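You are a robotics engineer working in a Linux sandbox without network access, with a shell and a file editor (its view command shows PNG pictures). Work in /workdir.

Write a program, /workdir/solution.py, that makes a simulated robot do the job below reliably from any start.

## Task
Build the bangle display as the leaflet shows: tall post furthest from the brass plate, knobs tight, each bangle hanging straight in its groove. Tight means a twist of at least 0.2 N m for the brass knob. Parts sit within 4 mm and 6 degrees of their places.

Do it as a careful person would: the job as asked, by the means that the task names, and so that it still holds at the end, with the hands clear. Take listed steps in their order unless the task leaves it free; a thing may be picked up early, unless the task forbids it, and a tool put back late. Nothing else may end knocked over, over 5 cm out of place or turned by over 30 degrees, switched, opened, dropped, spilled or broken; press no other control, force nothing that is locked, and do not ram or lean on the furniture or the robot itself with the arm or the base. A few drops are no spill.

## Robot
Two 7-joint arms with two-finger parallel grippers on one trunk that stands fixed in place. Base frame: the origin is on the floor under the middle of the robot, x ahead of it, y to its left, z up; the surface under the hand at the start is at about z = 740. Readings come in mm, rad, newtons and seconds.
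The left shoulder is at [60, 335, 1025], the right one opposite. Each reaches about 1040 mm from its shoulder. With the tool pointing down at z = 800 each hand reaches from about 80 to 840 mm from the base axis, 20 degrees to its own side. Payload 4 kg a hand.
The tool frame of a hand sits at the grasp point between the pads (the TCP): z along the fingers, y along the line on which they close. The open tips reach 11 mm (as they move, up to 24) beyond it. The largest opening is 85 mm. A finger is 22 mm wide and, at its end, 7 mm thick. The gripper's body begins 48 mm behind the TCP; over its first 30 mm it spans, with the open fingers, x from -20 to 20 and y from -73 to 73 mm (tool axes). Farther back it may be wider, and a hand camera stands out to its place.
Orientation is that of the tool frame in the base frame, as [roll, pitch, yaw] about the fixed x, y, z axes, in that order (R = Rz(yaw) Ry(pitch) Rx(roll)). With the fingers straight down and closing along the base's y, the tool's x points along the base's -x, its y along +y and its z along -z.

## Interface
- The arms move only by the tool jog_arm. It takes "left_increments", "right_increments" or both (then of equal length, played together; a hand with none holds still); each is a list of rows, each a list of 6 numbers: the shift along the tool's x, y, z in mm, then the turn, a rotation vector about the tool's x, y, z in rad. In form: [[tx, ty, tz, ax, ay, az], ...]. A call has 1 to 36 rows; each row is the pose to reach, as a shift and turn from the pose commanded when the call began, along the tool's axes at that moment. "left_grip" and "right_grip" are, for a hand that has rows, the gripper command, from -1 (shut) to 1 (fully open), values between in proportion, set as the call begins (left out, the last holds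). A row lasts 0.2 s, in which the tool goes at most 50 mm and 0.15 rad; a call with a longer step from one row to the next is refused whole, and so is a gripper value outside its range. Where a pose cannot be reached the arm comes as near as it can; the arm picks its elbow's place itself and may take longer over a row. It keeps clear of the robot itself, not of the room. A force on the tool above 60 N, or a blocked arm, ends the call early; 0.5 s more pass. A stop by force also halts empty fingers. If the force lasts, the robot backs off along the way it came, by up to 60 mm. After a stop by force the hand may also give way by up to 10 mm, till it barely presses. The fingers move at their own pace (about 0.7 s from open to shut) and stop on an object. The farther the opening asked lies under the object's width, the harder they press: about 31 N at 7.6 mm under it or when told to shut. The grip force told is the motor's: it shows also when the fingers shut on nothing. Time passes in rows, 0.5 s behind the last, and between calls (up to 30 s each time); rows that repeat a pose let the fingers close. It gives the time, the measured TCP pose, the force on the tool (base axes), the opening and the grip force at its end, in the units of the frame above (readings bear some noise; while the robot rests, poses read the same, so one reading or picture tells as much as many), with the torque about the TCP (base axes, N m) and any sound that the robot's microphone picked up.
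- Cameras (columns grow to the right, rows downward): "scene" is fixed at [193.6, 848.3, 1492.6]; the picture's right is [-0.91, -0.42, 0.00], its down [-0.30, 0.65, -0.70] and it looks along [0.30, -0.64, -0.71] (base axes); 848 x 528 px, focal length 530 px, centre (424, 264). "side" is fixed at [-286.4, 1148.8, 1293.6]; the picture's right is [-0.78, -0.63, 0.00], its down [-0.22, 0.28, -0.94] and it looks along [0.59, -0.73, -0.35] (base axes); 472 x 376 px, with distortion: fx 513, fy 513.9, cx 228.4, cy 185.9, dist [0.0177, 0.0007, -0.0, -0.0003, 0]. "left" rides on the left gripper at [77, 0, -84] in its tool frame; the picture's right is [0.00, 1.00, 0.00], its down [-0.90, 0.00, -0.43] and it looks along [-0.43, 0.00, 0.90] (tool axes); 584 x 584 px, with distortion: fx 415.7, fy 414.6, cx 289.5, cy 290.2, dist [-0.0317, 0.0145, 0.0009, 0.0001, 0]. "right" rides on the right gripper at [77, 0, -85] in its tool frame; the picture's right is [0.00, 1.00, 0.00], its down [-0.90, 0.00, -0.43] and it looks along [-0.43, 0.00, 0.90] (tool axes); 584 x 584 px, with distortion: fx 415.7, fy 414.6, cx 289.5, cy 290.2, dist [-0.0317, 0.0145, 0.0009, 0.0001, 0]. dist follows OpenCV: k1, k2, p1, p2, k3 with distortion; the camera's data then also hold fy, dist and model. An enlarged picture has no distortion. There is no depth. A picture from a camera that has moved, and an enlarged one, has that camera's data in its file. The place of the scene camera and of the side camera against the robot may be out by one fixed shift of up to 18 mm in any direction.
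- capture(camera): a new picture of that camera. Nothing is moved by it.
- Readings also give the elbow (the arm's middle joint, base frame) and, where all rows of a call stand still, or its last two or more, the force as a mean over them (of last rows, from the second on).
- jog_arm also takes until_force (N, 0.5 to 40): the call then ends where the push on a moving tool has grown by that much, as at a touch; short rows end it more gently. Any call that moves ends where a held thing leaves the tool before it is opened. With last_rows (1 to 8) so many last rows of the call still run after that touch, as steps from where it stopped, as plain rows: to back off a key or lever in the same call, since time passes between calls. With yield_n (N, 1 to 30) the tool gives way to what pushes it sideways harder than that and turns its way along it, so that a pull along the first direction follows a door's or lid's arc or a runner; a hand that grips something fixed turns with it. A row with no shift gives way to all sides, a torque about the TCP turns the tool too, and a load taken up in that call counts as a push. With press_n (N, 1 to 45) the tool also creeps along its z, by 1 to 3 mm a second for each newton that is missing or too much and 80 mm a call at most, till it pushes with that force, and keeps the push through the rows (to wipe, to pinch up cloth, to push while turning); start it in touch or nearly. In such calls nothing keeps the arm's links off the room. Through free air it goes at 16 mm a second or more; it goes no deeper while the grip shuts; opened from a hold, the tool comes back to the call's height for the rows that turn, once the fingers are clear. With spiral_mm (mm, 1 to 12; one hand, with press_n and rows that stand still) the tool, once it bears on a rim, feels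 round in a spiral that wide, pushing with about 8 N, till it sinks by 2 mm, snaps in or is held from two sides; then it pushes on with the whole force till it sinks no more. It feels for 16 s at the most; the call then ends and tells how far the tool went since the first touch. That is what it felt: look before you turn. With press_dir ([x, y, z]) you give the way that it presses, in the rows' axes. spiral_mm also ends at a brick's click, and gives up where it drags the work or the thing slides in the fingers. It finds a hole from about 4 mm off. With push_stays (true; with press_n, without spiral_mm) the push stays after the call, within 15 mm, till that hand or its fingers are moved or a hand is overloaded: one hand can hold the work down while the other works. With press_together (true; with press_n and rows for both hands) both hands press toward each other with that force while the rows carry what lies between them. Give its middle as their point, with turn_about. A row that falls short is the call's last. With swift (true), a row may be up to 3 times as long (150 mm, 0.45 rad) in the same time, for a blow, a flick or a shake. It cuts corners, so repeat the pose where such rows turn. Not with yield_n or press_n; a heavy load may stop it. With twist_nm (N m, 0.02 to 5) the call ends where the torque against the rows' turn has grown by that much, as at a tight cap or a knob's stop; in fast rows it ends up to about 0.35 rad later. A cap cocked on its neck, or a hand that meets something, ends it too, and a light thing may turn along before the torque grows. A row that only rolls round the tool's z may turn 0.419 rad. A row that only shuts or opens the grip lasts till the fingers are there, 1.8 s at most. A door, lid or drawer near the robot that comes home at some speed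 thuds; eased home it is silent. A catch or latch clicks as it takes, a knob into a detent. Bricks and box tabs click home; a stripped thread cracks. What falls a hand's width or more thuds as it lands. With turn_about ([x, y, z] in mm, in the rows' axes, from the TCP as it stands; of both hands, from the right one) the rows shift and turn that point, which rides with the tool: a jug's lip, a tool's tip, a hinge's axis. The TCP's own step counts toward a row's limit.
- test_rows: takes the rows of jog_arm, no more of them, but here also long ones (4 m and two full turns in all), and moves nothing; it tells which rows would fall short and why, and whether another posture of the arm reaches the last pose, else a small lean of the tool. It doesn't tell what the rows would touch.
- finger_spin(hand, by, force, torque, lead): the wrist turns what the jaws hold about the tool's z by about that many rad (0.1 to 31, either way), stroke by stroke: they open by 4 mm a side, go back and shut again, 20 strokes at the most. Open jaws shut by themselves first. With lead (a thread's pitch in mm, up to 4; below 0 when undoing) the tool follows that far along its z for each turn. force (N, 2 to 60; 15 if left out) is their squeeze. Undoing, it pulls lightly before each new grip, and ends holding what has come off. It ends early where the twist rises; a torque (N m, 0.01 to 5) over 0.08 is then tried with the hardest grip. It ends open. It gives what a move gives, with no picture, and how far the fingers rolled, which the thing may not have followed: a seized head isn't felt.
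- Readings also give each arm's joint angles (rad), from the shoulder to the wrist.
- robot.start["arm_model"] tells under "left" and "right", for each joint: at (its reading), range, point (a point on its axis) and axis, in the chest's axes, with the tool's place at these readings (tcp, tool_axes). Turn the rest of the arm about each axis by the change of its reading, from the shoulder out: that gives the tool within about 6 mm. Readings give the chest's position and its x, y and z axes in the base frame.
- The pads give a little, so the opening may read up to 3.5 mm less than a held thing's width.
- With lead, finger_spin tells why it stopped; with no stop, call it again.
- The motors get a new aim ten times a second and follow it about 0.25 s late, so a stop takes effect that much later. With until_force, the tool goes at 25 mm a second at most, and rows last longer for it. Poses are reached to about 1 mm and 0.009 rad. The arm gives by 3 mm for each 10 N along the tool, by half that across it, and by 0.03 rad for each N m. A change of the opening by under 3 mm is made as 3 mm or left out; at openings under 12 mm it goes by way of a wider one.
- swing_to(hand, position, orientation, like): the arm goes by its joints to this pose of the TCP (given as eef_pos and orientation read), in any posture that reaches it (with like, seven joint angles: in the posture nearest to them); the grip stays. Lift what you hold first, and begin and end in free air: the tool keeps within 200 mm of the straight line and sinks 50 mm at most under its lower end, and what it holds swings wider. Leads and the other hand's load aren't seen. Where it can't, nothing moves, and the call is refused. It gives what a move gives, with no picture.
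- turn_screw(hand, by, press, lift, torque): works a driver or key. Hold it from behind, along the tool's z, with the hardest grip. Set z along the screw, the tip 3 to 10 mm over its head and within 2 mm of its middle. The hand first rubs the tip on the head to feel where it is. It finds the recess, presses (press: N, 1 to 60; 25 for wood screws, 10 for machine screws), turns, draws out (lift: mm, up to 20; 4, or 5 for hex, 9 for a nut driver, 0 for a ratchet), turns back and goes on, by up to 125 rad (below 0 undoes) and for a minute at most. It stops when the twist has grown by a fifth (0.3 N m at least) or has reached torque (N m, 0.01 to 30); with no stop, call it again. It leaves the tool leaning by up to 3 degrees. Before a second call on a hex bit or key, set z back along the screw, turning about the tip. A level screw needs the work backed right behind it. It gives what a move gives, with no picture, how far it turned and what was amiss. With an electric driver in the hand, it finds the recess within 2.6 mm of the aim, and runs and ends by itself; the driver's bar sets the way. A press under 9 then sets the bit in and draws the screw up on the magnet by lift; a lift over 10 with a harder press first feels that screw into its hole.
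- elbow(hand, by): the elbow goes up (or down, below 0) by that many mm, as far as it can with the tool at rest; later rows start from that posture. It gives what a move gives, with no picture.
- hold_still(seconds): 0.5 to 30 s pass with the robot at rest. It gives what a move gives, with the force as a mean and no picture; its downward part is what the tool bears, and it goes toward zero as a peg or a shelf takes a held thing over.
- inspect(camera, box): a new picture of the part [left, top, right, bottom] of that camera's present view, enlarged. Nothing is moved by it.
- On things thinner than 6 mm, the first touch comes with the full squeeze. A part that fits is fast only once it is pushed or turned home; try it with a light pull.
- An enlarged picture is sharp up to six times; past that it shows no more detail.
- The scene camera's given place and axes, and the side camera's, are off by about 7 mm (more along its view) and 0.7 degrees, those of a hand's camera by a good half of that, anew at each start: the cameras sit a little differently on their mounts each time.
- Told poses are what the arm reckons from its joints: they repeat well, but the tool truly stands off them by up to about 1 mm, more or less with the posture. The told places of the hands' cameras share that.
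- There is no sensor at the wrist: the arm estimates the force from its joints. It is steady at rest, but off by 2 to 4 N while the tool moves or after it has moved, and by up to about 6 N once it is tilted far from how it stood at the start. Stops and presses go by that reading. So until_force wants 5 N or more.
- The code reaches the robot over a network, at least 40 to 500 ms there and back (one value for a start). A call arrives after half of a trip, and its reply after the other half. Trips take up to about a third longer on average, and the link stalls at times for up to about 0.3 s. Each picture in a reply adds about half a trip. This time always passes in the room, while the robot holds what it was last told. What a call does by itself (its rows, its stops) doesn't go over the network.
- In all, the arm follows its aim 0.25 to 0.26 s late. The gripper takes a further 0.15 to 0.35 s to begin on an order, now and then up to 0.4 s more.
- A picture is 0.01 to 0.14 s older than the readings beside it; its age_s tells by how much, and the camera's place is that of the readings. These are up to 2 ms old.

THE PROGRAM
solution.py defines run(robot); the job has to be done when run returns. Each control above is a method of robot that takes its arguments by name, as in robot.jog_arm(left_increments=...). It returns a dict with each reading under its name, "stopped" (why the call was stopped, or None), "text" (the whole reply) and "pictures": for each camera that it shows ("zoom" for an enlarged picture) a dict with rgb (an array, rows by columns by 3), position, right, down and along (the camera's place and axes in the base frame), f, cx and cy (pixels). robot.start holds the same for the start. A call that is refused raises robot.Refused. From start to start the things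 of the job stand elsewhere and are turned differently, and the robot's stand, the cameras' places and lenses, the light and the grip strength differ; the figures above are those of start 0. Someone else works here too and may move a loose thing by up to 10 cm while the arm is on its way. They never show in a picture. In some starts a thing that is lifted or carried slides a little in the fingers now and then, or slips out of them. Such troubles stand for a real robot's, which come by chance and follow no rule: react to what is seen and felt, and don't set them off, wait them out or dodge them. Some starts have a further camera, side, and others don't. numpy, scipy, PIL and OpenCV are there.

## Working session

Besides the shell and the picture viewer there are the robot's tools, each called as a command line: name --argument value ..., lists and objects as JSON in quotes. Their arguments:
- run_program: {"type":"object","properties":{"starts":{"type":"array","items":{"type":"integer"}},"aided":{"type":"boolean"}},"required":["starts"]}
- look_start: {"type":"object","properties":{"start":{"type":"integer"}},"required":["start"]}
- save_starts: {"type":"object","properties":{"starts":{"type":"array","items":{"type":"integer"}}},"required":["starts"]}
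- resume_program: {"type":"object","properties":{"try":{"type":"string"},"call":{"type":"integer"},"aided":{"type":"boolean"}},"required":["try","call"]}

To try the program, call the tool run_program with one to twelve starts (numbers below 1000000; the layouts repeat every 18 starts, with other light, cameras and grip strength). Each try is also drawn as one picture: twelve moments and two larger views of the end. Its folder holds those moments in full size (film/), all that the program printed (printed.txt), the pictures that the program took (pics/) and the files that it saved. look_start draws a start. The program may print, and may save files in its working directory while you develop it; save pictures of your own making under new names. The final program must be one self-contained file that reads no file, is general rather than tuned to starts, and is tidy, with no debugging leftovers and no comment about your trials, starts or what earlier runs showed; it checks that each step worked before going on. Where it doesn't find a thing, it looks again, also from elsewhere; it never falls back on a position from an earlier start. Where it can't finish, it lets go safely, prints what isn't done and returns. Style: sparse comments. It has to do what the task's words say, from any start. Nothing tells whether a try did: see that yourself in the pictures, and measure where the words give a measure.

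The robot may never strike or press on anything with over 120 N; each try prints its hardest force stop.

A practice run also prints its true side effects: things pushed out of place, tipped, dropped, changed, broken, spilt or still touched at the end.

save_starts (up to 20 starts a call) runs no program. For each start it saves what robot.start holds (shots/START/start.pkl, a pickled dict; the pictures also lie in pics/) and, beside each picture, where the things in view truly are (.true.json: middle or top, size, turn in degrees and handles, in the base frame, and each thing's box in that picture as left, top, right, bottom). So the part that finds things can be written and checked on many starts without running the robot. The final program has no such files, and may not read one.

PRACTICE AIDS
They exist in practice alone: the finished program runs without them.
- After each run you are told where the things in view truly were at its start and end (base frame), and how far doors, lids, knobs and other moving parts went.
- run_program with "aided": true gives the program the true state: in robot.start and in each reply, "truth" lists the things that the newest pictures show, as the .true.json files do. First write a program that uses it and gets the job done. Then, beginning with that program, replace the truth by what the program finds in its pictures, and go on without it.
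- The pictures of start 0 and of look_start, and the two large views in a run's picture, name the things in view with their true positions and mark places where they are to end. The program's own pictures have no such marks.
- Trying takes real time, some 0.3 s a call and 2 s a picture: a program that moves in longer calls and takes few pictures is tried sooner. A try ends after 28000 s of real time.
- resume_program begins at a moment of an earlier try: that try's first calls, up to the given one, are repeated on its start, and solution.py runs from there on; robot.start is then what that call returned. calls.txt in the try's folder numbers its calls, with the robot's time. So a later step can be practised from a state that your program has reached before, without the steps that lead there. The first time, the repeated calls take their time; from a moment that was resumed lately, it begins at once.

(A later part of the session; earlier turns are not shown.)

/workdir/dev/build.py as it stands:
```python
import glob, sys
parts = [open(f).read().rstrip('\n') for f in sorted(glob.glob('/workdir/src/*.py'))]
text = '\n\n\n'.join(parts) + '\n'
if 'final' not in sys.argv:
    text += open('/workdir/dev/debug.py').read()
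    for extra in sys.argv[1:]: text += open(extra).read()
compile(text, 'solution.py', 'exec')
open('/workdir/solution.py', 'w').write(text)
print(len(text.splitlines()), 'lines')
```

```bash
cd /workdir; cat src/d_job.py
```

```text
# ---------------------------------------------------------------- getting about

HIGH_Z = TABLE_Z + 280
LOW_Z = TABLE_Z + 50
STEEPEST = 58.0
LEAFLET_X = 580.0
NOTHING = np.zeros((0, 4))


class Thing:
    """A part and where it is believed to be.

    slot: its place on the display, once it is there. views: the pictures that it was found in, if it lies astray.
    """

    def __init__(self, part, pose, views=()):
        self.part, self.pose, self.views, self.slot = part, pose, list(views), None

    @property
    def middle(self):
        return apply(self.pose, self.part.centre)


def viewpoint(target, distance, yaw, lean):
    """The tool's pose at which the camera looks straight at a point."""
    tool = hand_pose((0, 0, 0), yaw, lean)
    along = np.array([-np.sin(rad(CAMERA_PITCH)), 0, np.cos(rad(CAMERA_PITCH))])
    return shifted(tool, np.asarray(target) - apply(tool, CAMERA_AT + distance * along))


def carried(pose, spheres):
    return np.c_[apply(pose, spheres[:, :3]), spheres[:, 3]]


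class Workspace:
    """The things on the table, and the hand's ways among them."""

    def __init__(self, robot):
        self.arm = Arm(robot)
        self.plinth, self.shifty = frame(), False
        self.things = []
        self.load = self.grip = None
        self.balked = []

    @property
    def held(self):
        return self.grip.held

    def at(self, *slot):
        return next((thing for thing in self.things if thing.slot == slot), None)

    def loose(self, part):
        return [thing for thing in self.things if thing.part is part and not thing.slot and thing is not self.load]

    def missing(self, part):
        return part.count - sum(thing.part is part for thing in self.things)

    def floor(self):
        """The height that the hand keeps over whatever may stand about unknown."""
        if any(map(self.missing, POSTS.values())):
            return HIGH_Z
        tops = [carried(thing.pose, thing.part.balls)[:, 2].max() + 25 for thing in self.things if thing.slot and self.shifty]
        return max([LOW_Z + 20 * bool(self.load)] + tops)

    def gaps(self, tools, skip=(), opening=None, load=None):
        """At each pose, the least gap from the hand and its load to other things, and their lowest point."""
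        if load is None:
            load = carried(self.held, self.load.part.balls) if self.load else NOTHING
        mine = np.vstack([hand_balls(self.arm.opening if opening is None else opening), load])
        others = np.vstack([carried(thing.pose, thing.part.balls) for thing in self.things
                            if thing is not self.load and thing not in skip] + [carried(self.plinth, Plinth.balls)])
        rows = []
        for tool in tools:
            centres = apply(tool, mine[:, :3])
            rows.append(((cdist(centres, others[:, :3]) - mine[:, 3:] - others[:, 3]).min(), (centres[:, 2] - mine[:, 3]).min()))
        return np.array(rows).T

    def is_free(self, tools):
        gap, lowest = self.gaps(tools, opening=85)
        return gap.min() > 25 and lowest.min() > max(self.floor(), TABLE_Z + 120)

    def route(self, goal, opening=None):
        """The shortest way to a pose that keeps clear of things: straight, or out, up, across, down and in."""
        arm = self.arm
        start, opening, floor = arm.aim, max(arm.opening, opening or 0), self.floor()
        end_gaps, end_heights = self.gaps([start, goal], opening=opening)
        tightest = min(4, end_gaps.min() - 2)
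        legs = {}

        def toll(a, b):
            key = a.tobytes() + b.tobytes()
            if key not in legs:
                path = arm.line(a, b, 14, 0.1)
                gap, lowest = self.gaps(path, opening=opening)
                near = cdist([tool[:2, 3] for tool in path], [start[:2, 3], goal[:2, 3]]) < 20
                under = np.where(near, np.minimum(end_heights, floor), floor).min(1) - lowest
                legs[key] = np.inf
                if gap.min() > tightest and under.max() < 5:
                    legs[key] = ((np.maximum(25 - gap, 0) ** 2 + np.maximum(under + 15, 0) ** 2 * ~near.any(1)).sum()
                                 + 5000 * sum(not arm.reaches(tool) for tool in path[::-3]))
            return legs[key]

        def outward(tool):
            away = unit((tool[:3, 3] - self.plinth[:3, 3]) * (1, 1, 0))
            return [tool] + [shifted(tool, away * by) for by in (30, 70)]

        low, high = sorted((start[2, 3], goal[2, 3]))
        routes = [[start, goal]]
        for z in np.r_[low, np.arange(high, max(high + 1, HIGH_Z + 260), 20)]:
            ups, downs = ([(end, arm.within_reach(at_height(end, z))) for end in outward(tool)] for tool in (start, goal))
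            routes += [[start, *up, goal] for up in ups] + [[start, *down[::-1], goal] for down in downs]
            routes += [[start, *up, *down[::-1], goal] for up in ups for down in downs]
        routes = [[(a, b) for a, b in zip(stops, stops[1:]) if abs(a - b).max() > 0.01] for stops in routes]
        best, least = None, np.inf
        for length, index in sorted((sum(apart(a, b) + 30 for a, b in route), index) for index, route in enumerate(routes)):
            cost = length
            for a, b in routes[index]:
                if cost < least:
                    cost += toll(a, b)
            if cost < least:
                best, least = [b for _, b in routes[index]] or [goal], cost
        if best is None:
            raise Trouble('there is no clear way for the hand')
        return best

    def go(self, goal, opening=None):
        if self.arm.wound_up():
            self.rise(HIGH_Z + 120)
            self.arm.unwind(self.is_free)
        self.arm.travel(*self.route(goal, opening), opening=opening)
        self.arm.raise_elbow()

    def rise(self, height=HIGH_Z + 50):
        arm = self.arm
        if arm.pose[2, 3] < height - 5:
            arm.travel(*self.route(arm.within_reach(at_height(arm.pose, height))))

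    def overlook(self, target, distance, yaw, lean):
        """A picture of a place from the pose nearest to the one asked for that is free and in easy reach."""
        for turn, tilt, farther in sorted(grid((0, -20, 20, -45, 45, -90, 90), range(-30, 31, 10), range(-60, 241, 30)),
                                          key=lambda c: abs(c) @ (0.5, 1, 0.3) - 0.01 * c[2]):
            tool = viewpoint(target, distance + farther, yaw + turn, lean + tilt)
            if self.arm.reaches(tool) and self.arm.ease(tool) > 18 and self.is_free([tool]):
                self.go(tool)
                return self.arm.look()
        raise Trouble('the place cannot be looked at')

    def hand_for(self, thing, pose, grip, yaw, lean=0.0, ways=(), skip=()):
        """Of the tool poses that have a part at this pose, the one nearest to a yaw and lean that has room, with its cost.

        `ways` are further shifts from it, in the base frame, at which the hand has to fit as well.
        """
        arm, wish = self.arm, hand_pose((0, 0, 0), yaw, lean)
        ground = carried(pose, thing.part.balls)
        ground = (ground[:, 2] - ground[:, 3]).min()
        least, best = np.inf, None
        for tool in (pose @ like @ inverse(grip.held) for like in thing.part.likes):
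            if angle(tool[:3, 2], -Z) > STEEPEST or backed(tool, 300)[0, 3] > max(LEAFLET_X, tool[0, 3] + 130):
                continue
            cost = turned(wish, tool) + sum(200 * ramp(turned(tool, other), 80, 0) for other in self.balked if apart(tool, other) < 30)
            tools = [tool, backed(tool, grip.overlap + 6)] + [shifted(tool, by) for by in ways]
            if cost < least and arm.reaches(*tools):
                column = [shifted(tools[-1], Z * up) for up in range(20, 160, 20)]
                gaps, lowest = self.gaps(tools + column, (thing, *skip), grip.opening, NOTHING)
                gap = gaps[:len(tools)].min()
                cost += 15 * max(10 - gap, 0) + 3 * np.clip(20 - gaps.min(), 0, 30) + 3 * max(30 - min(map(arm.ease, tools)), 0)
                if gap > -3 and lowest[0] > ground - 3 and cost < least:
                    least, best = cost, tool
        return least, best


# ---------------------------------------------------------------- keeping track of things

class Lookout(Workspace):
    """Finds the parts, and finds them again when they have been moved or dropped."""

    def __init__(self, robot):
        super().__init__(robot)
        self.whereabouts, self.astray, self.losses = {}, [], Counter()

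    def places(self, first):
        """Where to look for a loose part: where it is expected, then round that, then all over the table."""
        table = grid((380, 600), (520, 280, 40, -200), [TABLE_Z])
        return [np.r_[first[:2], TABLE_Z]] + sorted(table, key=lambda place: np.linalg.norm(place[:2] - first[:2]))

    def without(self, view, things=()):
        """The picture without what these things and the hand's load cover."""
        for thing in things:
            view = view.without(thing.pose, thing.part.hulls, 3 if thing.slot else 6)
        return view.without(view.tool @ self.held, self.load.part.hulls) if self.load else view

    def without_display(self, view, but=()):
        return self.without(view, [thing for thing in self.things if thing.slot and thing not in but])

    def find_plinth(self, place, reach):
        view = self.overlook(place, 500, heading(place - self.arm.shoulder) + 35, -5)
        return view, search([view], Plinth.marks, Plinth.rests, place, reach, 5, 1)[0]

    def survey(self):
        """Finds the plinth and its plate, learns how the camera sits on the hand, and finds the parts beside it."""
        arm = self.arm
        arm.travel(at_height(arm.pose, max(arm.pose[2, 3], HIGH_Z + 50)), opening=85)
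        for y in (150, -50, 350):
            view, found = self.find_plinth(np.array([480, y, TABLE_Z]), 300)
            if found.quality > 0.85:
                break
        else:
            raise Trouble('the plinth is not in sight')
        middle = found.pose[:3, 3]
        views = [view] + [self.overlook(middle, 370, yaw, lean) for yaw, lean in ((30, -10), (190, 15), (100, 0))]
        plinth = fit_edges([view], Plinth(), found.pose, (6, 6, 6, 0.1, 0.1, 3)).pose
        mount, fit = calibrate(views, at_height(upright(plinth), middle[2]))
        if fit.quality < 0.55:
            raise Trouble('the pictures of the plinth do not agree')
        arm.mount = mount
        for view in views:
            view.remount(mount)
        self.plinth = self.face_plate(views, fit.pose)
        self.find_supply(views)

    def face_plate(self, views, plinth):
        """Turns the plinth's frame so that the brass plate is at -y."""
        sides = [plinth @ turn for turn in turns(Z, (0, 180))]
        for _ in range(2):
            for side in sides:
                if max(plate_shows(view, side) for view in views) > 0.1:
                    return side
            sides.sort(key=lambda side: -side[0, 1])
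            views = [self.overlook(apply(side, (0, -PLINTH[1] / 2, -15)), 380, heading(side[:3, 1]), -15) for side in sides]
        raise Trouble('the brass plate is not in sight')

    def find_supply(self, views):
        """The tall post is looked for first, since it could pass for the short one."""
        posts = [POSTS[tier] for tier in TIERS[::-1]]
        for place in self.places(self.plinth[:3, 3] + (-40, 240, 0)):
            views = views[-4:] + [self.overlook(place + 60 * Z, 430, yaw, 10) for yaw in (80, 150)]
            for post in posts:
                self.note(views, post, place)
            if not any(map(self.missing, posts)):
                break
        else:
            raise Trouble('a post is not in sight')
        rack = np.mean([self.loose(post)[0].middle for post in posts], axis=0)
        for part in (BAR, KNOB):
            self.whereabouts[part] = rack
            self.note(views[-2:-1], part, rack)
        self.whereabouts.update({ring: self.plinth[:3, 3] + (-30, -300, 0) for ring in RINGS.values()})

    def note(self, views, part, around, stray=False):
        """Enters the loose parts of one kind that the pictures show round a place, as supplied or however they lie."""
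        seen = [self.without_display(view) for view in views]
        if stray or isinstance(part, Post):
            others = [thing for kind in (*POSTS.values(), *(BAR, KNOB) * stray) if kind is not part for thing in self.loose(kind)]
            seen = [self.without(view, others) for view in seen]
        if stray:
            guesses = [guess for poses in part.strays for guess in search(seen, part.stray_marks, poses, around, 220, part.cell)]
            fits = [part.examine(seen, guess.pose) for guess in guesses if guess.quality > part.faint]
        else:
            if isinstance(part, Post):
                seen = [view.without(self.plinth, Plinth.hulls) for view in seen]
            guesses = search(seen, part.marks, part.rests, around, 260, part.cell)
            fits = [part.spot(seen, guess.pose) for guess in guesses if guess.quality > part.plain]
        known, kept = self.loose(part), []
        found = [Thing(part, fit.pose, seen * stray) for fit in sorted(fits, key=lambda fit: -fit.quality) if fit.quality > part.sure]
        for thing in found + known:
            if len(kept) < len(known) + self.missing(part) and all(np.linalg.norm(thing.middle - k.middle) > 22 for k in kept):
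                kept.append(thing)
        self.things = [thing for thing in self.things if thing not in known] + kept

    def scan_box(self, place):
        """Enters the bangles that stand in their box, from a picture that has it in its middle."""
        for _ in range(2):
            view = self.overlook(place, 380, 180, 30)
            for ring in RINGS.values():
                self.note([view], ring, place)
            boxed = [thing.middle for ring in RINGS.values() for thing in self.loose(ring) if not thing.views]
            if not boxed or np.linalg.norm((np.median(boxed, axis=0) - place)[:2]) < 110:
                return
            place = np.r_[np.median(boxed, axis=0)[:2], TABLE_Z]

    def rummage(self, part, place):
        """Looks for a missing part round a place, and brings its neighbours up to date."""
        place, missing = np.r_[place[:2], TABLE_Z], self.missing(part)
        self.rise()
        if isinstance(part, Ring):
            self.scan_box(place)
            if self.missing(part) < missing and self.losses[part] < 2:
                return
        views = [self.overlook(place + 30 * Z, 400, yaw, 5) for yaw in (200, 90)]
        for kind in (*(POSTS[tier] for tier in TIERS[::-1]), BAR, KNOB):
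            if kind is not part and any(np.linalg.norm((thing.middle - place)[:2]) < 220 and not thing.views for thing in self.loose(kind)):
                self.note(views, kind, place)
        for kind in (POSTS[tier] for tier in TIERS[::-1]):
            if kind is not part and self.missing(kind):
                self.note(views, kind, place, stray=True)
        self.note(views, part, place, stray=True)

    def find(self, part):
        """The loose parts of this kind; they are looked for if none is known."""
        for place in [] if self.loose(part) else self.places(self.whereabouts[part]):
            self.rummage(part, place)
            if self.loose(part):
                break
        if not self.loose(part):
            raise Trouble(f'no {part.kind} is in sight')
        return self.loose(part)

    def lose(self, thing):
        """Strikes a thing from the list; it will be looked for where it was last."""
        self.things.remove(thing)
        self.whereabouts[thing.part] = thing.middle
        self.astray.append(thing.part)
        self.losses[thing.part] += 1

    def relocate(self):
        """Finds the plinth anew, and takes what stands on it to have gone along."""
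        self.shifty = True
        self.rise()
        view, found = self.find_plinth(self.plinth[:3, 3], 130)
        views = [view, self.overlook(found.pose[:3, 3], 450, 170, 10)]
        fit = fit_edges(views, Plinth(), found.pose, (4, 4, 0.3, 0.01, 0.01, 2))
        self.shifty = False
        if fit.quality > 0.5:
            plinth = min((fit.pose @ turn for turn in turns(Z, (0, 180))), key=lambda pose: turned(pose, self.plinth))
            if apart(plinth, self.plinth) > 2 or turned(plinth, self.plinth) > 1:
                for thing in self.things:
                    if thing.slot:
                        thing.pose = plinth @ inverse(self.plinth) @ thing.pose
                self.plinth = plinth
```

```bash
cd /workdir; cat src/e_job.py
```

```text
# ---------------------------------------------------------------- taking and letting go

class Handler(Lookout):
    """Takes parts however they lie, and brings them into a grip in which they can be fitted."""

    def __init__(self, robot):
        super().__init__(robot)
        self.tray = []

    def threaded(self, thing, pose):
        """Whether a bangle at this pose is round one of the bars."""
        places = [apply(inverse(bar.pose), pose[:3, 3]) for bar in self.things if bar.part is BAR and bar.slot]
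        return isinstance(thing.part, Ring) and any(abs(x) < BAR_END and np.hypot(y, z) < 25 for x, y, z in places)

    def lift_for(self, thing):
        return Z * (10 if self.threaded(thing, thing.pose) else 40 if thing.views else thing.part.lift)

    def grips_for(self, thing, yaw, lean):
        """The cost, the grip and the tool's pose of the best way to take a thing."""
        options = []
        for rank, grip in enumerate(thing.part.grips if thing.views else thing.part.grips[:1]):
            cost, tool = self.hand_for(thing, thing.pose, grip, yaw, lean, [self.lift_for(thing)])
            options.append((cost + 150 * min(rank, 2) + 20 * rank, grip, tool))
        return min(options, key=lambda option: option[0])

    def aim_at(self, thing, yaw, lean):
        _, grip, tool = self.grips_for(thing, yaw, lean)
        if tool is None:
            self.lose(thing)
            raise Trouble(f'the hand has no room at the {thing.part.kind}')
        return grip, levelled(tool)

    def pick(self, thing, yaw, lean):
        arm, part = self.arm, thing.part
        grip, tool = self.aim_at(thing, yaw, lean)
        for _ in range(3):
            self.go(arm.within_reach(backed(tool, grip.standoff)), grip.opening)
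            view = arm.look()
            fit = part.examine(thing.views + [self.without_display(view)], thing.pose) if thing.views else part.locate(view, thing.pose)
            if fit.quality < part.seen:
                break
            thing.pose, before = fit.pose, tool
            grip, tool = self.aim_at(thing, yaw, lean)
            if apart(tool, before) < 7 and turned(tool, before) < 25:
                return self.take(thing, grip, tool)
        self.lose(thing)
        raise Trouble(f'the {part.kind} is not where it was')

    def take(self, thing, grip, tool):
        arm, kind = self.arm, thing.part.kind
        near = backed(tool, grip.overlap + (20 if thing.views else 6))
        arm.travel(near, opening=grip.opening)
        arm.align(near, within=0.8)
        if arm.feel(tool):
            if apart(arm.pose, tool) > grip.spare:
                self.balked.append(tool)
                self.lose(thing)
                arm.travel(near)
                raise Trouble(f'the fingers met something at the {kind}')
            arm.move(backed(arm.aim, 1.5))
        arm.grip(0)
        if abs(arm.opening - grip.width) > 3:
            self.lose(thing)
            arm.grip(grip.opening)
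            arm.travel(near)
            raise Trouble(f'the fingers missed the {kind}')
        if thing.part is BAR:
            self.tray.append(np.r_[thing.middle[:2], TABLE_Z + TRAY_TOP])
        lift = self.lift_for(thing)
        arm.holding, self.load, self.losses[thing.part] = arm.opening, thing, 0
        self.grip = grip._replace(held=shifted(grip.held, apply(inverse(arm.pose), tool[:3, 3]) * (1, 0, 1)))
        arm.travel(shifted(arm.aim, lift), pace=20)

    def fetch(self, part, yaw, lean=0.0):
        """Has a part of this kind in the hand, in a grip in which it can be fitted; one that lies astray goes first."""
        def effort(thing):
            return self.grips_for(thing, yaw, lean)[0] + apart(thing.pose, self.plinth) - 1000 * bool(thing.views)

        for _ in range(4):
            if self.load and (self.load.part is not part or not self.grip.final):
                self.put_down()
            if not self.load:
                self.pick(min(self.find(part), key=effort), yaw, lean)
            if self.grip.final:
                return self.load
        raise Trouble(f'the {part.kind} cannot be brought into a good grip')

    def put_down(self):
        """Lays the load on the plinth or on the bars' tray, so that it can be taken in a better grip."""
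        thing, part = self.load, self.load.part
        least, best = np.inf, None
        for spot in list(apply(self.plinth, grid((-90, 90), (-35, 35), [0]))) + self.tray[:2]:
            for yaw in range(0, 360, 20):
                poses = [flat(spot, yaw) @ lay for lay in part.lays]
                cost, tool = min(((cost + 300 * rank, tool) for rank, (cost, tool) in enumerate(
                    self.hand_for(thing, pose, self.grip, 180, ways=[50 * Z]) for pose in poses)), key=lambda option: option[0])
                if cost < least and self.gaps([shifted(tool, 8 * Z)])[0][0] > 3:
                    cost += min(self.grips_for(Thing(part, poses[0], [None]), 180, 0)[0], 1000)
                    if cost < least:
                        least, best = cost, tool
        if best is None:
            raise Trouble(f'there is no room to put the {part.kind} down')
        self.go(shifted(best, 40 * Z))
        self.arm.feel(shifted(best, -15 * Z), force=6)
        self.release()
        self.stand_off(self.grip)
        self.recover()

    def release(self):
        """Opens the hand; what was in it will have to be looked for."""
        thing, self.load = self.load, None
        thing.pose = self.arm.pose @ self.held
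        self.lose(thing)
        self.arm.grip(self.grip.opening)

    def recover(self):
        if self.load and not self.arm.holding:
            self.release()
        while self.astray:
            part = self.astray.pop(0)
            self.rummage(part, self.whereabouts[part])

    def measure_load(self, view, doubt=1.0):
        """Sees how the part really sits in the fingers, where it may have slid down or swung."""
        part = self.load.part
        fit = part.in_hand(view, view.tool @ self.held, doubt)
        if fit.quality < 0.72:
            other = best_of(part.in_hand(view, shifted(view.tool @ turn @ self.held, -Z * drop), max(doubt, 1.0))
                            for turn in turns(Y, range(-24, 25, 12)) for drop in range(-8, 25, 8))
            fit = other if other.quality > fit.quality + 0.1 else fit
        if fit.quality < 0.35:
            raise Trouble(f'the {part.kind} cannot be made out in the hand')
        self.grip = self.grip._replace(held=inverse(view.tool) @ fit.pose)
        return fit.pose

    def room_for(self, pose, yaw, lean=0.0, ways=(), skip=()):
        """A pose of the tool that has the load at this pose."""
        tool = self.hand_for(self.load, pose, self.grip, yaw, lean, ways, skip)[1]
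        if tool is None:
            raise Trouble('the hand has no room there')
        return tool

    def tool_for(self, pose, like):
        """The tool's pose that has the load at this pose, turned as little as may be from `like`."""
        return min((pose @ turn @ inverse(self.held) for turn in self.load.part.likes), key=lambda tool: turned(tool, like))

    def let_go(self, pose, *slot):
        self.arm.grip(self.grip.opening)
        self.load.pose, self.load.slot, self.load = pose, slot, None

    def stand_off(self, grip):
        arm = self.arm
        clear, off = backed(arm.aim, grip.overlap + 6), backed(arm.aim, grip.standoff)
        arm.travel(*([off] if arm.reaches(off) else [clear, arm.within_reach(off)]), pace=25)

    def insert(self, tool, depth):
        """Lowers the load from over its seat until it is home."""
        arm, start = self.arm, self.arm.aim
        above = shifted(tool, Z * (depth + 3))
        if not arm.feel(above):
            arm.align(above, self.held[:3, 3], within=0.35)
            for feeling in ({}, {'spiral_mm': 4}, {'spiral_mm': 6}):
                if feeling:
                    arm.press(10, **feeling)
                if arm.pose[2, 3] > tool[2, 3] + 1.5:
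                    arm.feel(shifted(arm.aim, Z * (tool[2, 3] - 4 - arm.pose[2, 3])), force=6)
                if arm.pose[2, 3] < tool[2, 3] + 3.5:
                    return arm.press(8)
        arm.travel(at_height(arm.aim, start[2, 3]), pace=10)
        raise Trouble(f'the {self.load.part.kind} does not go home')


# ---------------------------------------------------------------- the display

GATE = BAR_END + 28
STROKE = 270.0
TRIES = 6
ENDS = {1: 'right', -1: 'left'}

Step = namedtuple('Step', 'name slot action arguments')


class Job(Handler):
    def __init__(self, robot):
        super().__init__(robot)
        self.done = set()

    def seated(self, thing, view):
        """Whether a picture shows a part at its place on the display."""
        fit = thing.part.fit([view], thing.pose, thing.part.play)
        if fit.quality < thing.part.seen or apart(fit.pose, thing.pose) > thing.part.tolerance or turned(fit.pose, thing.pose) > 5:
            return False
        thing.pose = thing.pose if isinstance(thing.part, Ring) else fit.pose
        return True

    def verify(self, thing):
        """Makes sure that a part is at its place; if it isn't, it counts as loose again, unless it bears the next part."""
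        if self.seated(thing, self.without(self.arm.look())):
            return
        self.relocate()
        for yaw in (170, 90):
            if self.seated(thing, self.without(self.overlook(thing.middle, 240, yaw, 15))):
                return
        tier, stage = thing.slot[:2]
        if not self.at(tier, {'post': 'bar', 'bar': 'knob'}.get(stage)):
            self.lose(thing)
        raise Trouble(f'the {thing.part.kind} is not at its place')

    def sight(self, thing, view, doubt):
        """Takes a fresh sighting of a part of the display; a poor one calls its step into doubt."""
        below = [other for other in self.things if other.middle[2] < thing.middle[2] - 40]
        fit = thing.part.fit([self.without_display(view, [thing] + below)], thing.pose, doubt)
        if fit.quality < 0.4 or apart(fit.pose, thing.pose) > 8:
            self.done.discard(thing.slot)
            raise Trouble(f'the {thing.part.kind} is not where it was')
        thing.pose = fit.pose
        return fit.pose

    def sight_bar(self, tier, view):
        return self.sight(self.at(tier, 'bar'), view, (2.5, 2.5, 0.5, 0.1, 0.4, 1.5))

    def set_post(self, tier):
        arm = self.arm
        if not self.at(tier, 'post'):
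            self.fetch(POSTS[tier], 90)
            mouth = frame((0, tier.side * SOCKET_Y, 0))
            tool = self.room_for(shifted(self.plinth @ mouth, -Z * SOCKET_DEPTH), 90, ways=[60 * Z])
            self.go(shifted(tool, Z * (SOCKET_DEPTH + 35) - 22 * unit(tool[:3, 0] * (1, 1, 0))))
            view = arm.look()
            pose = self.measure_load(view, 1.5)
            fit = fit_edges([self.without_display(view)], Plinth(), self.plinth, (3, 3, 0.3, 0.01, 0.01, 1))
            if fit.quality < 0.4 or apart(fit.pose, self.plinth) > 8:
                self.relocate()
                raise Trouble('the plinth is not where it was')
            self.plinth, socket = fit.pose, fit.pose @ mouth
            close = arm.zoom(view, np.vstack([apply(socket, square(SOCKET_WIDTH + 6, 0)), apply(pose, block(26, 26, -2, 25))]))
            self.measure_load(close, 0.6)
            fit = fit_edges([self.without_display(close)], Socket(), socket, (1, 1, 0.05, 0.01, 0.01, 0.1))
            seat = shifted(fit.pose if fit.quality > 0.5 else socket, -Z * SOCKET_DEPTH)
            tool = self.tool_for(seat, tool)
            arm.travel(shifted(tool, Z * (SOCKET_DEPTH + 25)), pace=20)
            self.insert(tool, SOCKET_DEPTH)
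            self.let_go(seat, tier, 'post')
            self.stand_off(self.grip)
        self.verify(self.at(tier, 'post'))

    def set_bar(self, tier):
        arm, post = self.arm, self.at(tier, 'post')
        if not self.at(tier, 'bar'):
            self.fetch(BAR, 180)
            on_post, over = frame((0, 0, tier.length + HUB[2] / 2)), Z * (TENON_LENGTH + STUD_LENGTH + 10)
            tool = self.room_for(post.pose @ on_post, 90, ways=[over], skip=[post])
            aside = -50 * np.sign(tool[0, 1]) * tool[:3, 1] - 20 * tool[:3, 0]
            self.go(shifted(tool, over + aside))
            view = arm.look()
            self.measure_load(view)
            seat = self.sight(post, view, (1, 1, 0.3, 0.6, 0.6, 1)) @ on_post
            tool = self.tool_for(seat, tool)
            arm.travel(shifted(tool, over + aside), shifted(tool, over))
            self.insert(tool, TENON_LENGTH)
            self.let_go(seat, tier, 'bar')
            self.stand_off(self.grip)
        self.verify(self.at(tier, 'bar'))

    def set_knob(self, tier):
        if not self.at(tier, 'knob'):
            self.fetch(KNOB, 180)
            self.start_knob(tier)
            self.spin(self.at(tier, 'knob'))
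        self.tighten(tier)

    def over(self, place, roll):
        """The tool's pose round a knob at this place, with the wrist rolled that far from its stop."""
        return hand_pose(place + Z * KNOB.grips[0].held[2, 3], heading(place - self.arm.shoulder) + roll)

    def start_knob(self, tier):
        """Sets the knob on its stud, where it sinks a little if the two are in line."""
        arm = self.arm
        stud = (0, 0, TENON_LENGTH + STUD_LENGTH - HUB[2] / 2)
        tip = apply(self.at(tier, 'bar').pose, stud)
        tool = self.over(tip, 180 + STROKE / 2)
        self.go(arm.within_reach(shifted(tool, 16 * Z - 30 * tool[:3, 0])))
        view = arm.look()
        self.measure_load(view)
        tip = apply(upright(self.sight_bar(tier, view)), stud)

        def sinks(x, y):
            above = shifted(tool, tip + tool[:3, :3] @ (x, y, -5) - apply(tool, self.held[:3, 3]))
            arm.travel(above, pace=20)
            arm.align(above, within=0.45)
            if not arm.feel(shifted(arm.aim, -15 * Z), pace=3, force=5):
                arm.travel(above)
                raise Trouble('the knob missed the stud')
            return tip[2] - apply(arm.pose, self.held[:3, 3])[2]

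        # A touch beside the hole tells how deep the knob sits in the fingers, which the picture leaves in doubt.
        fit = KNOB.fit([view], view.tool @ shifted(self.held, -Z * sinks(0, 6.5)), (2.5, 0.3, 0.1, 0.1, 0.5, 0.01))
        self.grip = self.grip._replace(held=inverse(view.tool) @ fit.pose)
        for x, y in ((0, 0), (1.5, 0), (-1.5, 0), (0, 1.5), (0, -1.5), (3, 0), (-3, 0)):
            arm.move(shifted(arm.aim, 4 * Z))
            if sinks(x, y) > 2.5:
                return self.let_go(frame(tip - 4.2 * Z), tier, 'knob')
        arm.travel(shifted(arm.aim, 15 * Z))
        raise Trouble('the knob does not take the stud')

    def lose_knob(self, knob):
        self.lose(knob)
        self.arm.grip(KNOB.grips[0].opening)
        self.stand_off(KNOB.grips[0])
        raise Trouble('the knob has come off its stud')

    def spin(self, knob):
        """Runs the knob most of the way down its stud by long turns of the wrist."""
        arm, grip = self.arm, KNOB.grips[0]
        for stroke in range(7):
            if stroke:
                arm.roll(-rad(STROKE))
            arm.align(self.over(knob.pose[:3, 3], 180 + STROKE / 2), within=0.9)
            arm.grip(0)
            if abs(arm.opening - grip.width) > 4:
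                self.lose_knob(knob)
            stopped = arm.roll(rad(STROKE), 1.5)
            arm.grip(grip.opening)
            knob.pose = shifted(knob.pose, -Z * STROKE / 360)
            if stopped:
                break

    def tighten(self, tier):
        """Turns the knob until it twice in a row withstands more than the twist asked for."""
        arm, knob, grip = self.arm, self.at(tier, 'knob'), KNOB.grips[0]
        top = frame((0, 0, HUB[2] / 2))
        tool = self.over(apply(self.at(tier, 'bar').pose @ top, 0.5 * Z), 220)
        if apart(arm.pose, tool) > 15:
            self.go(backed(tool, 40), grip.opening)
        tight = 0
        for _ in range(8):
            arm.travel(tool)
            arm.raise_elbow()
            arm.align(tool, within=0.9)
            reply = arm.call('finger_spin', hand='left', by=9.0, force=20, torque=0.35, lead=1.0)
            arm.aim = arm.pose
            if arm.opening < grip.width:
                self.lose_knob(knob)
            tight = tight + 1 if 'torque' in (reply.get('stopped') or '') else 0
            if tight == 2:
                break
        self.stand_off(grip)
        if tight < 2:
            raise Trouble('the knob does not come tight')
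        view = arm.look()
        knob.pose = self.sight_bar(tier, view) @ top
        if not self.seated(knob, view):
            raise Trouble('the knob is not down on its bar')

    def straighten(self, tier):
        """Tightening turns the bar within its play; this turns it back in line with the plinth."""
        arm, bar, grip = self.arm, self.at(tier, 'bar'), BAR.grips[0]
        straight = flat(bar.pose[:3, 3], heading(self.plinth[:3, 0]))
        tool = self.hand_for(bar, straight, grip, 90, ways=[45 * Z], skip=[self.at(tier, 'post'), self.at(tier, 'knob')])[1]
        if tool is None or abs(bar.pose[:3, 0] @ self.plinth[:3, 1]) < np.sin(rad(0.8)):
            return
        self.go(backed(tool, 45), grip.opening)
        arm.align(backed(tool, 45), within=0.7)
        if not arm.feel(shifted(arm.aim, -45 * Z)):
            arm.grip(0)
            arm.grip(grip.opening)
        self.stand_off(grip)
        self.sight_bar(tier, arm.look())

    def hang(self, tier, groove, end):
        arm, bar = self.arm, self.at(tier, 'bar')
        if not self.at(tier, groove, end):
            ring = self.fetch(RINGS[tier.colours[groove]], 180, 25)
            on_axis = frame((end * GROOVES[groove], 0, 0))
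            if not self.threaded(ring, arm.pose @ self.held):
                self.go_to_gate(tier, on_axis, frame((end * GATE, 0, 0)))
            start, tool = arm.aim, self.tool_for(bar.pose @ on_axis, arm.aim)
            if arm.feel(tool, force=8):
                arm.travel(start, pace=10)
                raise Trouble('the bangle caught on the way')
            lower = [shifted(tool, -Z * by) for by in np.arange(RING_SAG - 1)]
            free = self.gaps(lower, [t for t in self.things if t is not bar], self.grip.opening, NOTHING)[0] > 1.4
            low = lower[max(free.sum() - 1, 0)]
            arm.travel(low, pace=8)
            arm.align(low, self.held[:3, 3], within=0.8)
            self.let_go(bar.pose @ on_axis @ frame(-Z * RING_SAG), tier, groove, end)
            self.stand_off(self.grip)
        self.verify(self.at(tier, groove, end))

    def go_to_gate(self, tier, on_axis, gate):
        """Brings the bangle in line with its bar, just off the bar's end."""
        arm, bar = self.arm, self.at(tier, 'bar')
        way = bar.pose[:3, :3] @ (gate - on_axis)[:3, 3]
        tool = self.room_for(bar.pose @ on_axis, 180, 15, [way / 2, way, way + 60 * Z], [bar, self.at(tier, 'post'), self.at(tier, 'knob')])
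        self.go(shifted(tool, way + 60 * Z))
        view = arm.look()
        self.measure_load(view)
        if angle(view.pose[:3, 2], -Z) < 50:
            self.sight_bar(tier, view)
        arm.travel(self.tool_for(bar.pose @ gate, tool))

    def look_over(self):
        """Looks at the finished display; a bangle that seems out of place is seen to again."""
        views = [self.overlook(apply(self.plinth, (x, 0, 140)), 300, 180, 20) for x in (-70, 70)]
        for thing in self.things:
            if isinstance(thing.part, Ring) and not any(self.seated(thing, view) for view in views):
                self.done.discard(thing.slot)

    def steps(self):
        yield Step('finding the parts', ('survey',), self.survey, ())
        # A fallen post may be out of the hand's reach until the other one has left the rack.
        for tier in sorted(TIERS, key=lambda tier: self.losses[POSTS[tier]] // 2):
            yield Step(f'the {tier.name} post', (tier, 'post'), self.set_post, (tier,))
        for name, action in (('bar', self.set_bar), ('knob', self.set_knob)):
            for tier in TIERS:
                yield Step(f'the {tier.name} {name}', (tier, name), action, (tier,))
        for tier in TIERS:
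            yield Step(f'straightening the {tier.name} bar', (tier, 'straight'), self.straighten, (tier,))
        for groove in range(len(GROOVES)):
            for tier in TIERS:
                for end, side in ENDS.items():
                    yield Step(f'the {tier.colours[groove]} bangle at the {side}', (tier, groove, end), self.hang, (tier, groove, end))
        yield Step('the last look', ('look',), self.look_over, ())

    def needs(self, step):
        """Whether the work cannot go on while this step is unfinished."""
        return step.action not in (self.straighten, self.look_over) and not self.at(*step.slot)

    def attempt(self, step, failures):
        try:
            self.recover()
            if self.load and failures == 3 and not self.threaded(self.load, self.arm.pose @ self.held):
                self.put_down()
            step.action(*step.arguments)
        except Trouble as trouble:
            print(f'{step.name}: {trouble}')
            return False
        self.done.add(step.slot)
        return True

    def leave(self):
        """Lays down what the hand still holds, and takes the hand clear."""
        try:
            if self.arm.holding and not self.threaded(self.load, self.arm.pose @ self.held):
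                self.put_down()
        except Trouble as trouble:
            print(trouble)
        try:
            if self.load:
                self.release()
                self.stand_off(self.grip)
            self.rise()
        except Trouble as trouble:
            print(trouble)

    def build(self):
        failures = Counter()
        self.arm.park_other()
        while True:
            due = [step for step in self.steps() if step.slot not in self.done]
            step = next((step for step in due if failures[step.name] < TRIES or self.needs(step)), None)
            if step is None or failures[step.name] == TRIES:
                break
            failures[step.name] += not self.attempt(step, failures[step.name])
        self.leave()
        print('Not done: ' + ', '.join(step.name for step in due) if due else 'The display is built.')


def run(robot):
    Job(robot).build()
```

```bash
cd /workdir; cat dev/debug.py; cat dev/h.py; cat dev/sum.py; cat dev/lg.py; python3 dev/build.py; wc -l solution.py
```

```text
# ================= development logging
import time as _time, traceback as _tb, pickle as _pk
_log = open('log.txt', 'w')
np.set_printoptions(precision=1, suppress=True, linewidth=200)
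_state = {'n': 0, 'clock': 0.0}
def _say(*a):
    _log.write(' '.join(str(x) for x in a) + '\n'); _log.flush()
def _desc(T): return f'({T[0,3]:.1f} {T[1,3]:.1f} {T[2,3]:.1f}) yaw {heading(T[:3,0]):.1f} tilt {angle(T[:3,2],Z):.1f}'
_call = Arm.call
def _logged(self, control, **a):
    try:
        return _call(self, control, **a)
    finally:
        s = self.state; _state['n'] += 1
        b = {k: (len(v) if k.endswith('increments') else (round(v, 2) if isinstance(v, float) else v)) for k, v in a.items() if k not in ('hand', 'camera')}
        ex = {k: v for k, v in s.items() if k.startswith(('fingers', 'strokes', 'the left tool'))} if control == 'finger_spin' or 'spiral_mm' in a else ''
        r, y, l = self.split(self.pose)
        _say(f"#{_state['n']} {s['clock']:.1f} {control}", ' '.join(f'{k.replace("left_","")[:6]}={v}' for k, v in b.items()),
             *(() if control in ('capture', 'inspect') else ('->', np.array(s['left_eef_pos']), f'yaw {y % 360:.0f} lean {np.degrees(np.linalg.norm(l)):.0f}', 'off', self.pose[:3, 3] - self.aim[:3, 3], 'F', np.array(s['left_contact_force']), 'o', s['left_opening'], 'elb', int(s['left_elbow'][2]), 'q', ','.join(f'{q:.1f}' for q in s['left_joint angles']),
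             (s.get('stopped') or '')[:90], ex, [l for l in s.get('text', '').split('\n') if 'sound' in l or 'heard' in l or 'microphone' in l] or '')))
        if control in ('capture', 'inspect'):
            _views[_state['n']] = dict(tool=self.pose, opening=self.opening, mount=self.mount, held=_job[0].held if _job[0].load else None, plinth=_job[0].plinth,
                                       things=[(t.part.kind, getattr(t.part, 'length', 0), t.pose, bool(t.slot), t is _job[0].load) for t in _job[0].things])
            _pk.dump(_views, open('views.pkl', 'wb'))
            T = s.get('truth')
            if T:
                T = T if isinstance(T, list) else T['things']
                for t in T:
                    k = (t['name'], tuple(t['centre']), t.get('yaw'), t.get('tilt'))
                    if k not in _truth: _truth.add(k); _say('      TRUTH', *k)
Arm.call = _logged
_views, _job, _truth = {}, [None], set()
_quiet, _kept = [0], []
def _flush(top=3):
    if _kept:
        _say(_kept[0][1])
        for q, line in sorted(_kept[1:], reverse=True)[:top]: _say(' ', line)
    _kept.clear()
def _wrap(name, show):
    f = globals()[name]
    def g(*a, **k):
        t = _time.process_time(); r = f(*a, **k); line = ' '.join(('   ', name, show(r, *a), f'{_time.process_time()-t:.1f}s'))
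        if _quiet[0] and name.startswith('fit'): _kept.append((r.quality, line))
        else: _say(line)
        return r
    globals()[name] = g
def _fit(r, v, part, guess, *a):
    d = inverse(guess) @ r.pose
    return f'{part if isinstance(part, str) else type(part).__name__} q {r.quality:.2f} {_desc(r.pose)} d {d[:3, 3]} {np.degrees(rotvec(d[:3, :3]))}'
_wrap('fit_edges', _fit); _wrap('fit_ring', _fit)
_wrap('search', lambda r, v, m, *a: m[0][0] + ' ' + ' '.join(f'{x.quality:.2f}@{x.pose[0,3]:.0f},{x.pose[1,3]:.0f}' for x in r))
_wrap('calibrate', lambda r, *a: f'{r[0]} q {r[1].quality:.2f} {_desc(r[1].pose)}')
_wrap('plate_shows', lambda r, *a: f'{r:.2f}')
_attempt = Job.attempt
def _att(self, step, failures):
    _say('=====', step.name)
    return _attempt(self, step, failures)
Job.attempt = _att
_measure = Job.measure_load
def _meas(self, *a):
    _quiet[0] += 1
    try: r = _measure(self, *a)
    finally: _quiet[0] -= 1; _flush()
    g = [g for g in self.load.part.grips if g[1:] == self.grip[1:]][0]
    _say('    HELD', (self.held - g.held)[:3, 3], np.degrees(rotvec(self.held[:3, :3] @ g.held[:3, :3].T))); return r
Job.measure_load = _meas
_note = Job.note
def _noted(self, views, part, around, stray=False):
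    _quiet[0] += 1; t = _time.process_time()
    try: _note(self, views, part, around, stray)
    finally: _quiet[0] -= 1; best = sorted((q for q, _ in _kept), reverse=True)[:6]; _kept.clear()
    _say('    NOTE', part.kind, 'stray' * stray, np.array(around[:2]), ' '.join(f'{q:.2f}' for q in best), '|', ' | '.join(_desc(t.pose) + '*' * bool(t.views) for t in self.loose(part)), f'{_time.process_time()-t:.1f}s')
Job.note = _noted
_aim = Job.aim_at
def _aimed(self, thing, *a):
    _flush(1); grip, tool = _aim(self, thing, *a)
    if thing.views: _say('    AIM', thing.part.kind, _desc(thing.pose), 'grip', [g is grip for g in thing.part.grips].index(True), 'tool', tool[:3, 3], tool[:3, 2] * 10)
    return grip, tool
Job.aim_at = _aimed
_pick = Job.pick
def _picked(self, thing, *a):
    _quiet[0] += bool(thing.views)
    try: return _pick(self, thing, *a)
    finally: _quiet[0] -= bool(thing.views); _flush(1)
Job.pick = _picked
_print = print
def print(*a):
    _say('!!!!!', *a); _print(f"#{_state['n']}", *[str(x)[:150] for x in a])
def run(robot):
    _job[0] = Job(robot)
    try:
        _job[0].build()
    except Exception:
        _say(_tb.format_exc()); _print(_tb.format_exc()[-500:])
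import glob, json, numpy as np, cv2, time
from PIL import Image
for _f in sorted(glob.glob('/workdir/src/[ab]_*.py')): exec(compile(open(_f).read(), _f, 'exec'))
np.set_printoptions(precision=2, suppress=True, linewidth=190)
def loadpic(f):
    f = f[:-4] if f.endswith('.png') else f
    d = json.load(open(f + '.json')); d['rgb'] = np.array(Image.open(f + '.png').convert('RGB')); return d
def toolof(pic):
    u,_,vt=np.linalg.svd(np.c_[pic['right'],pic['down'],pic['along']]); C=u@vt
    a=rad(25.4); Ct=np.c_[[0,1,0],[-np.cos(a),0,-np.sin(a)],[-np.sin(a),0,np.cos(a)]]
    R=C@Ct.T
    return frame(np.array(pic['position'])-R@np.array([77,0,-84.3]),R)
def lv(f, opening=85, mount=np.zeros(6)):
    p=loadpic(f); v=View(p,toolof(p),opening,mount); v.name=f; return v
def truth(s):
    T={}
    for f in glob.glob(f'/workdir/shots/{s}/pics/*.true.json'):
        for t in json.load(open(f))['things']: T[(t['name'],tuple(t['centre']))]=t
    return lambda n:[t for t in T.values() if n in t['name']]
def draw(v, items, k=2, mask=True):
    im=v.rgb.copy()
    if mask: im[v.mask==0]=im[v.mask==0]*.7+[40,0,40]
    im=cv2.resize(im.clip(0,255).astype(np.uint8),None,fx=k,fy=k,interpolation=cv2.INTER_CUBIC)
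    for part,pose in items:
        if isinstance(part,Ring):
            for u in v.project(apply(pose,Ring.line)): cv2.circle(im,tuple(((u+.5)*k).astype(int).tolist()),1,(255,255,255),-1)
            continue
        m=matches(v,part,pose,4)
        for u,o,s in zip(v.project(apply(pose,m[0])),m[3],m[4]):
            cv2.circle(im,tuple(((u+.5)*k).astype(int).tolist()),1,(0,255,255) if abs(o)<1.6 and s>FAINT else (255,0,255),-1)
    return im
def sheet(ims, cols, w, out='/tmp/m1.png'):
    ims=[cv2.resize(i if i.ndim==3 else np.dstack([i]*3),(w,int(w*i.shape[0]/i.shape[1])),interpolation=cv2.INTER_AREA) for i in ims]
    h=max(i.shape[0] for i in ims); M=np.zeros((h*((len(ims)+cols-1)//cols),w*cols,3),np.uint8)
    for k,i in enumerate(ims): M[k//cols*h:k//cols*h+i.shape[0],k%cols*w:k%cols*w+w]=i
    Image.fromarray(M).save(out)
def desc(T): return f'({T[0,3]:6.1f} {T[1,3]:6.1f} {T[2,3]:6.1f}) yaw {heading(T[:3,0]):6.1f} tilt {angle(T[:3,2],Z):4.1f}'
S=(1,3,4,5,6,7,8,11,13,14)
def survey(s,m=np.zeros(6)):
    F=sorted(glob.glob(f'/workdir/runs/009_start{s}/pics/*_left.png'))[1:]
    return [lv(f,85 if i<6 else 40,m) for i,f in enumerate(F)]
import pickle
def replay(run):
    D=pickle.load(open(f'/workdir/runs/{run}/views.pkl','rb')); F=[f for f in sorted(glob.glob(f'/workdir/runs/{run}/pics/*.png'),key=lambda f:int(f.split('/')[-1].split('_')[0])) if '/000_' not in f]
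    assert len(F)>=len(D),(len(F),len(D))
    files=dict(zip(sorted(D),F))
    def get(n,mount=None):
        d=D[n]; v=View(loadpic(files[n]),d['tool'],d['opening'],d['mount'] if mount is None else mount); v.d=d; v.name=files[n]; return v
    get.D=D; get.files=files; get.mount=D[max(D)]['mount']; return get
def show(*pairs,cols=3,w=520,crop=None):
    ims=[]
    for run,n in pairs:
        im=np.array(Image.open(replay(run).files[n]).convert('RGB'))
        if crop: im=im[crop[1]:crop[3],crop[0]:crop[2]].copy()
        cv2.putText(im,f'{run[4:]} #{n}',(4,18),0,.6,(255,0,255),2); ims.append(im)
    sheet(ims,cols,w)
import sys,re,glob,numpy as np
for f in sorted(glob.glob(f'/workdir/runs/{sys.argv[1]}_start*/log.txt')):
    L=open(f).read().split('\n'); print('##',f.split('/')[-2]); step=''; n=0; out=[]
    for l in L:
        if l.startswith('#'): n=int(l[1:].split()[0])
        if l.startswith('====='): step=l[6:].replace('the ','').replace(' bangle at','')
        if 'HELD' in l:
            v=[float(x) for x in re.findall(r'-?\d+\.\d*',l)]
            nom={'post':(0,0,136 if 'short' in step else 226),'bar':(0,0,12.5),'knob':(0,0,26)}.get(step.split()[-1],(0,0,53))
            d=np.array(v[:3])-nom
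            if abs(d).max()>2.2 or abs(np.array(v[3:])).max()>1.5: out.append(f'#{n} {step} HELD {d.round(1)} {v[3:]}')
        m=re.search(r'fit_(edges|ring) (\w+) q (\S+) .* d (\[.*?\])',l)
        if m and 'finding' not in step:
            d=np.array([float(x) for x in re.findall(r'-?\d+\.\d*',m[4])])
            if (float(m[3])<.55 and m[2]!='Ring' or np.linalg.norm(d)>5) and not srch: out.append(f'#{n} {step} {m[2]} q{m[3]} d{d}')
        srch = 'search' in l or (srch and not l.startswith('#')) if 'srch' in dir() else False
        if 'heard' in l or 'spiral' in l or '!!!!' in l: out.append(f'#{n} {step} '+re.sub(r'.*(heard.*|spiral\S*)',r'\1',l)[:90])
    print('\n'.join('  '+o for o in out))
import sys,re
# lg.py run from to : compact log
run,a,b=sys.argv[1],int(sys.argv[2]),int(sys.argv[3]); n=0
for l in open(f'/workdir/runs/{run}/log.txt'):
    if l.startswith('#'): n=int(l[1:].split()[0])
    if a<=n<=b and ('TRUTH' not in l or '-t' in sys.argv) and ('jog_arm' not in l or '-j' not in sys.argv) and not l.rstrip().endswith('capture'):
        l=l.replace('jog_arm increm=','j').replace('fit_edges ','').replace(': the force on the tool changed by as much as was asked; the c','').replace('(left hand)','').replace('stopped in row','STOP')
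        l=re.sub(r' +',' ',l).replace('[ ','[').replace(' ]',']'); l=re.sub(r' \d\.\ds$','',l.rstrip())
        if '-e' not in sys.argv: l=re.sub(r' elb \d+ q7? \S+','',l)
        print(l[:210])
1907 lines
1907 solution.py
```

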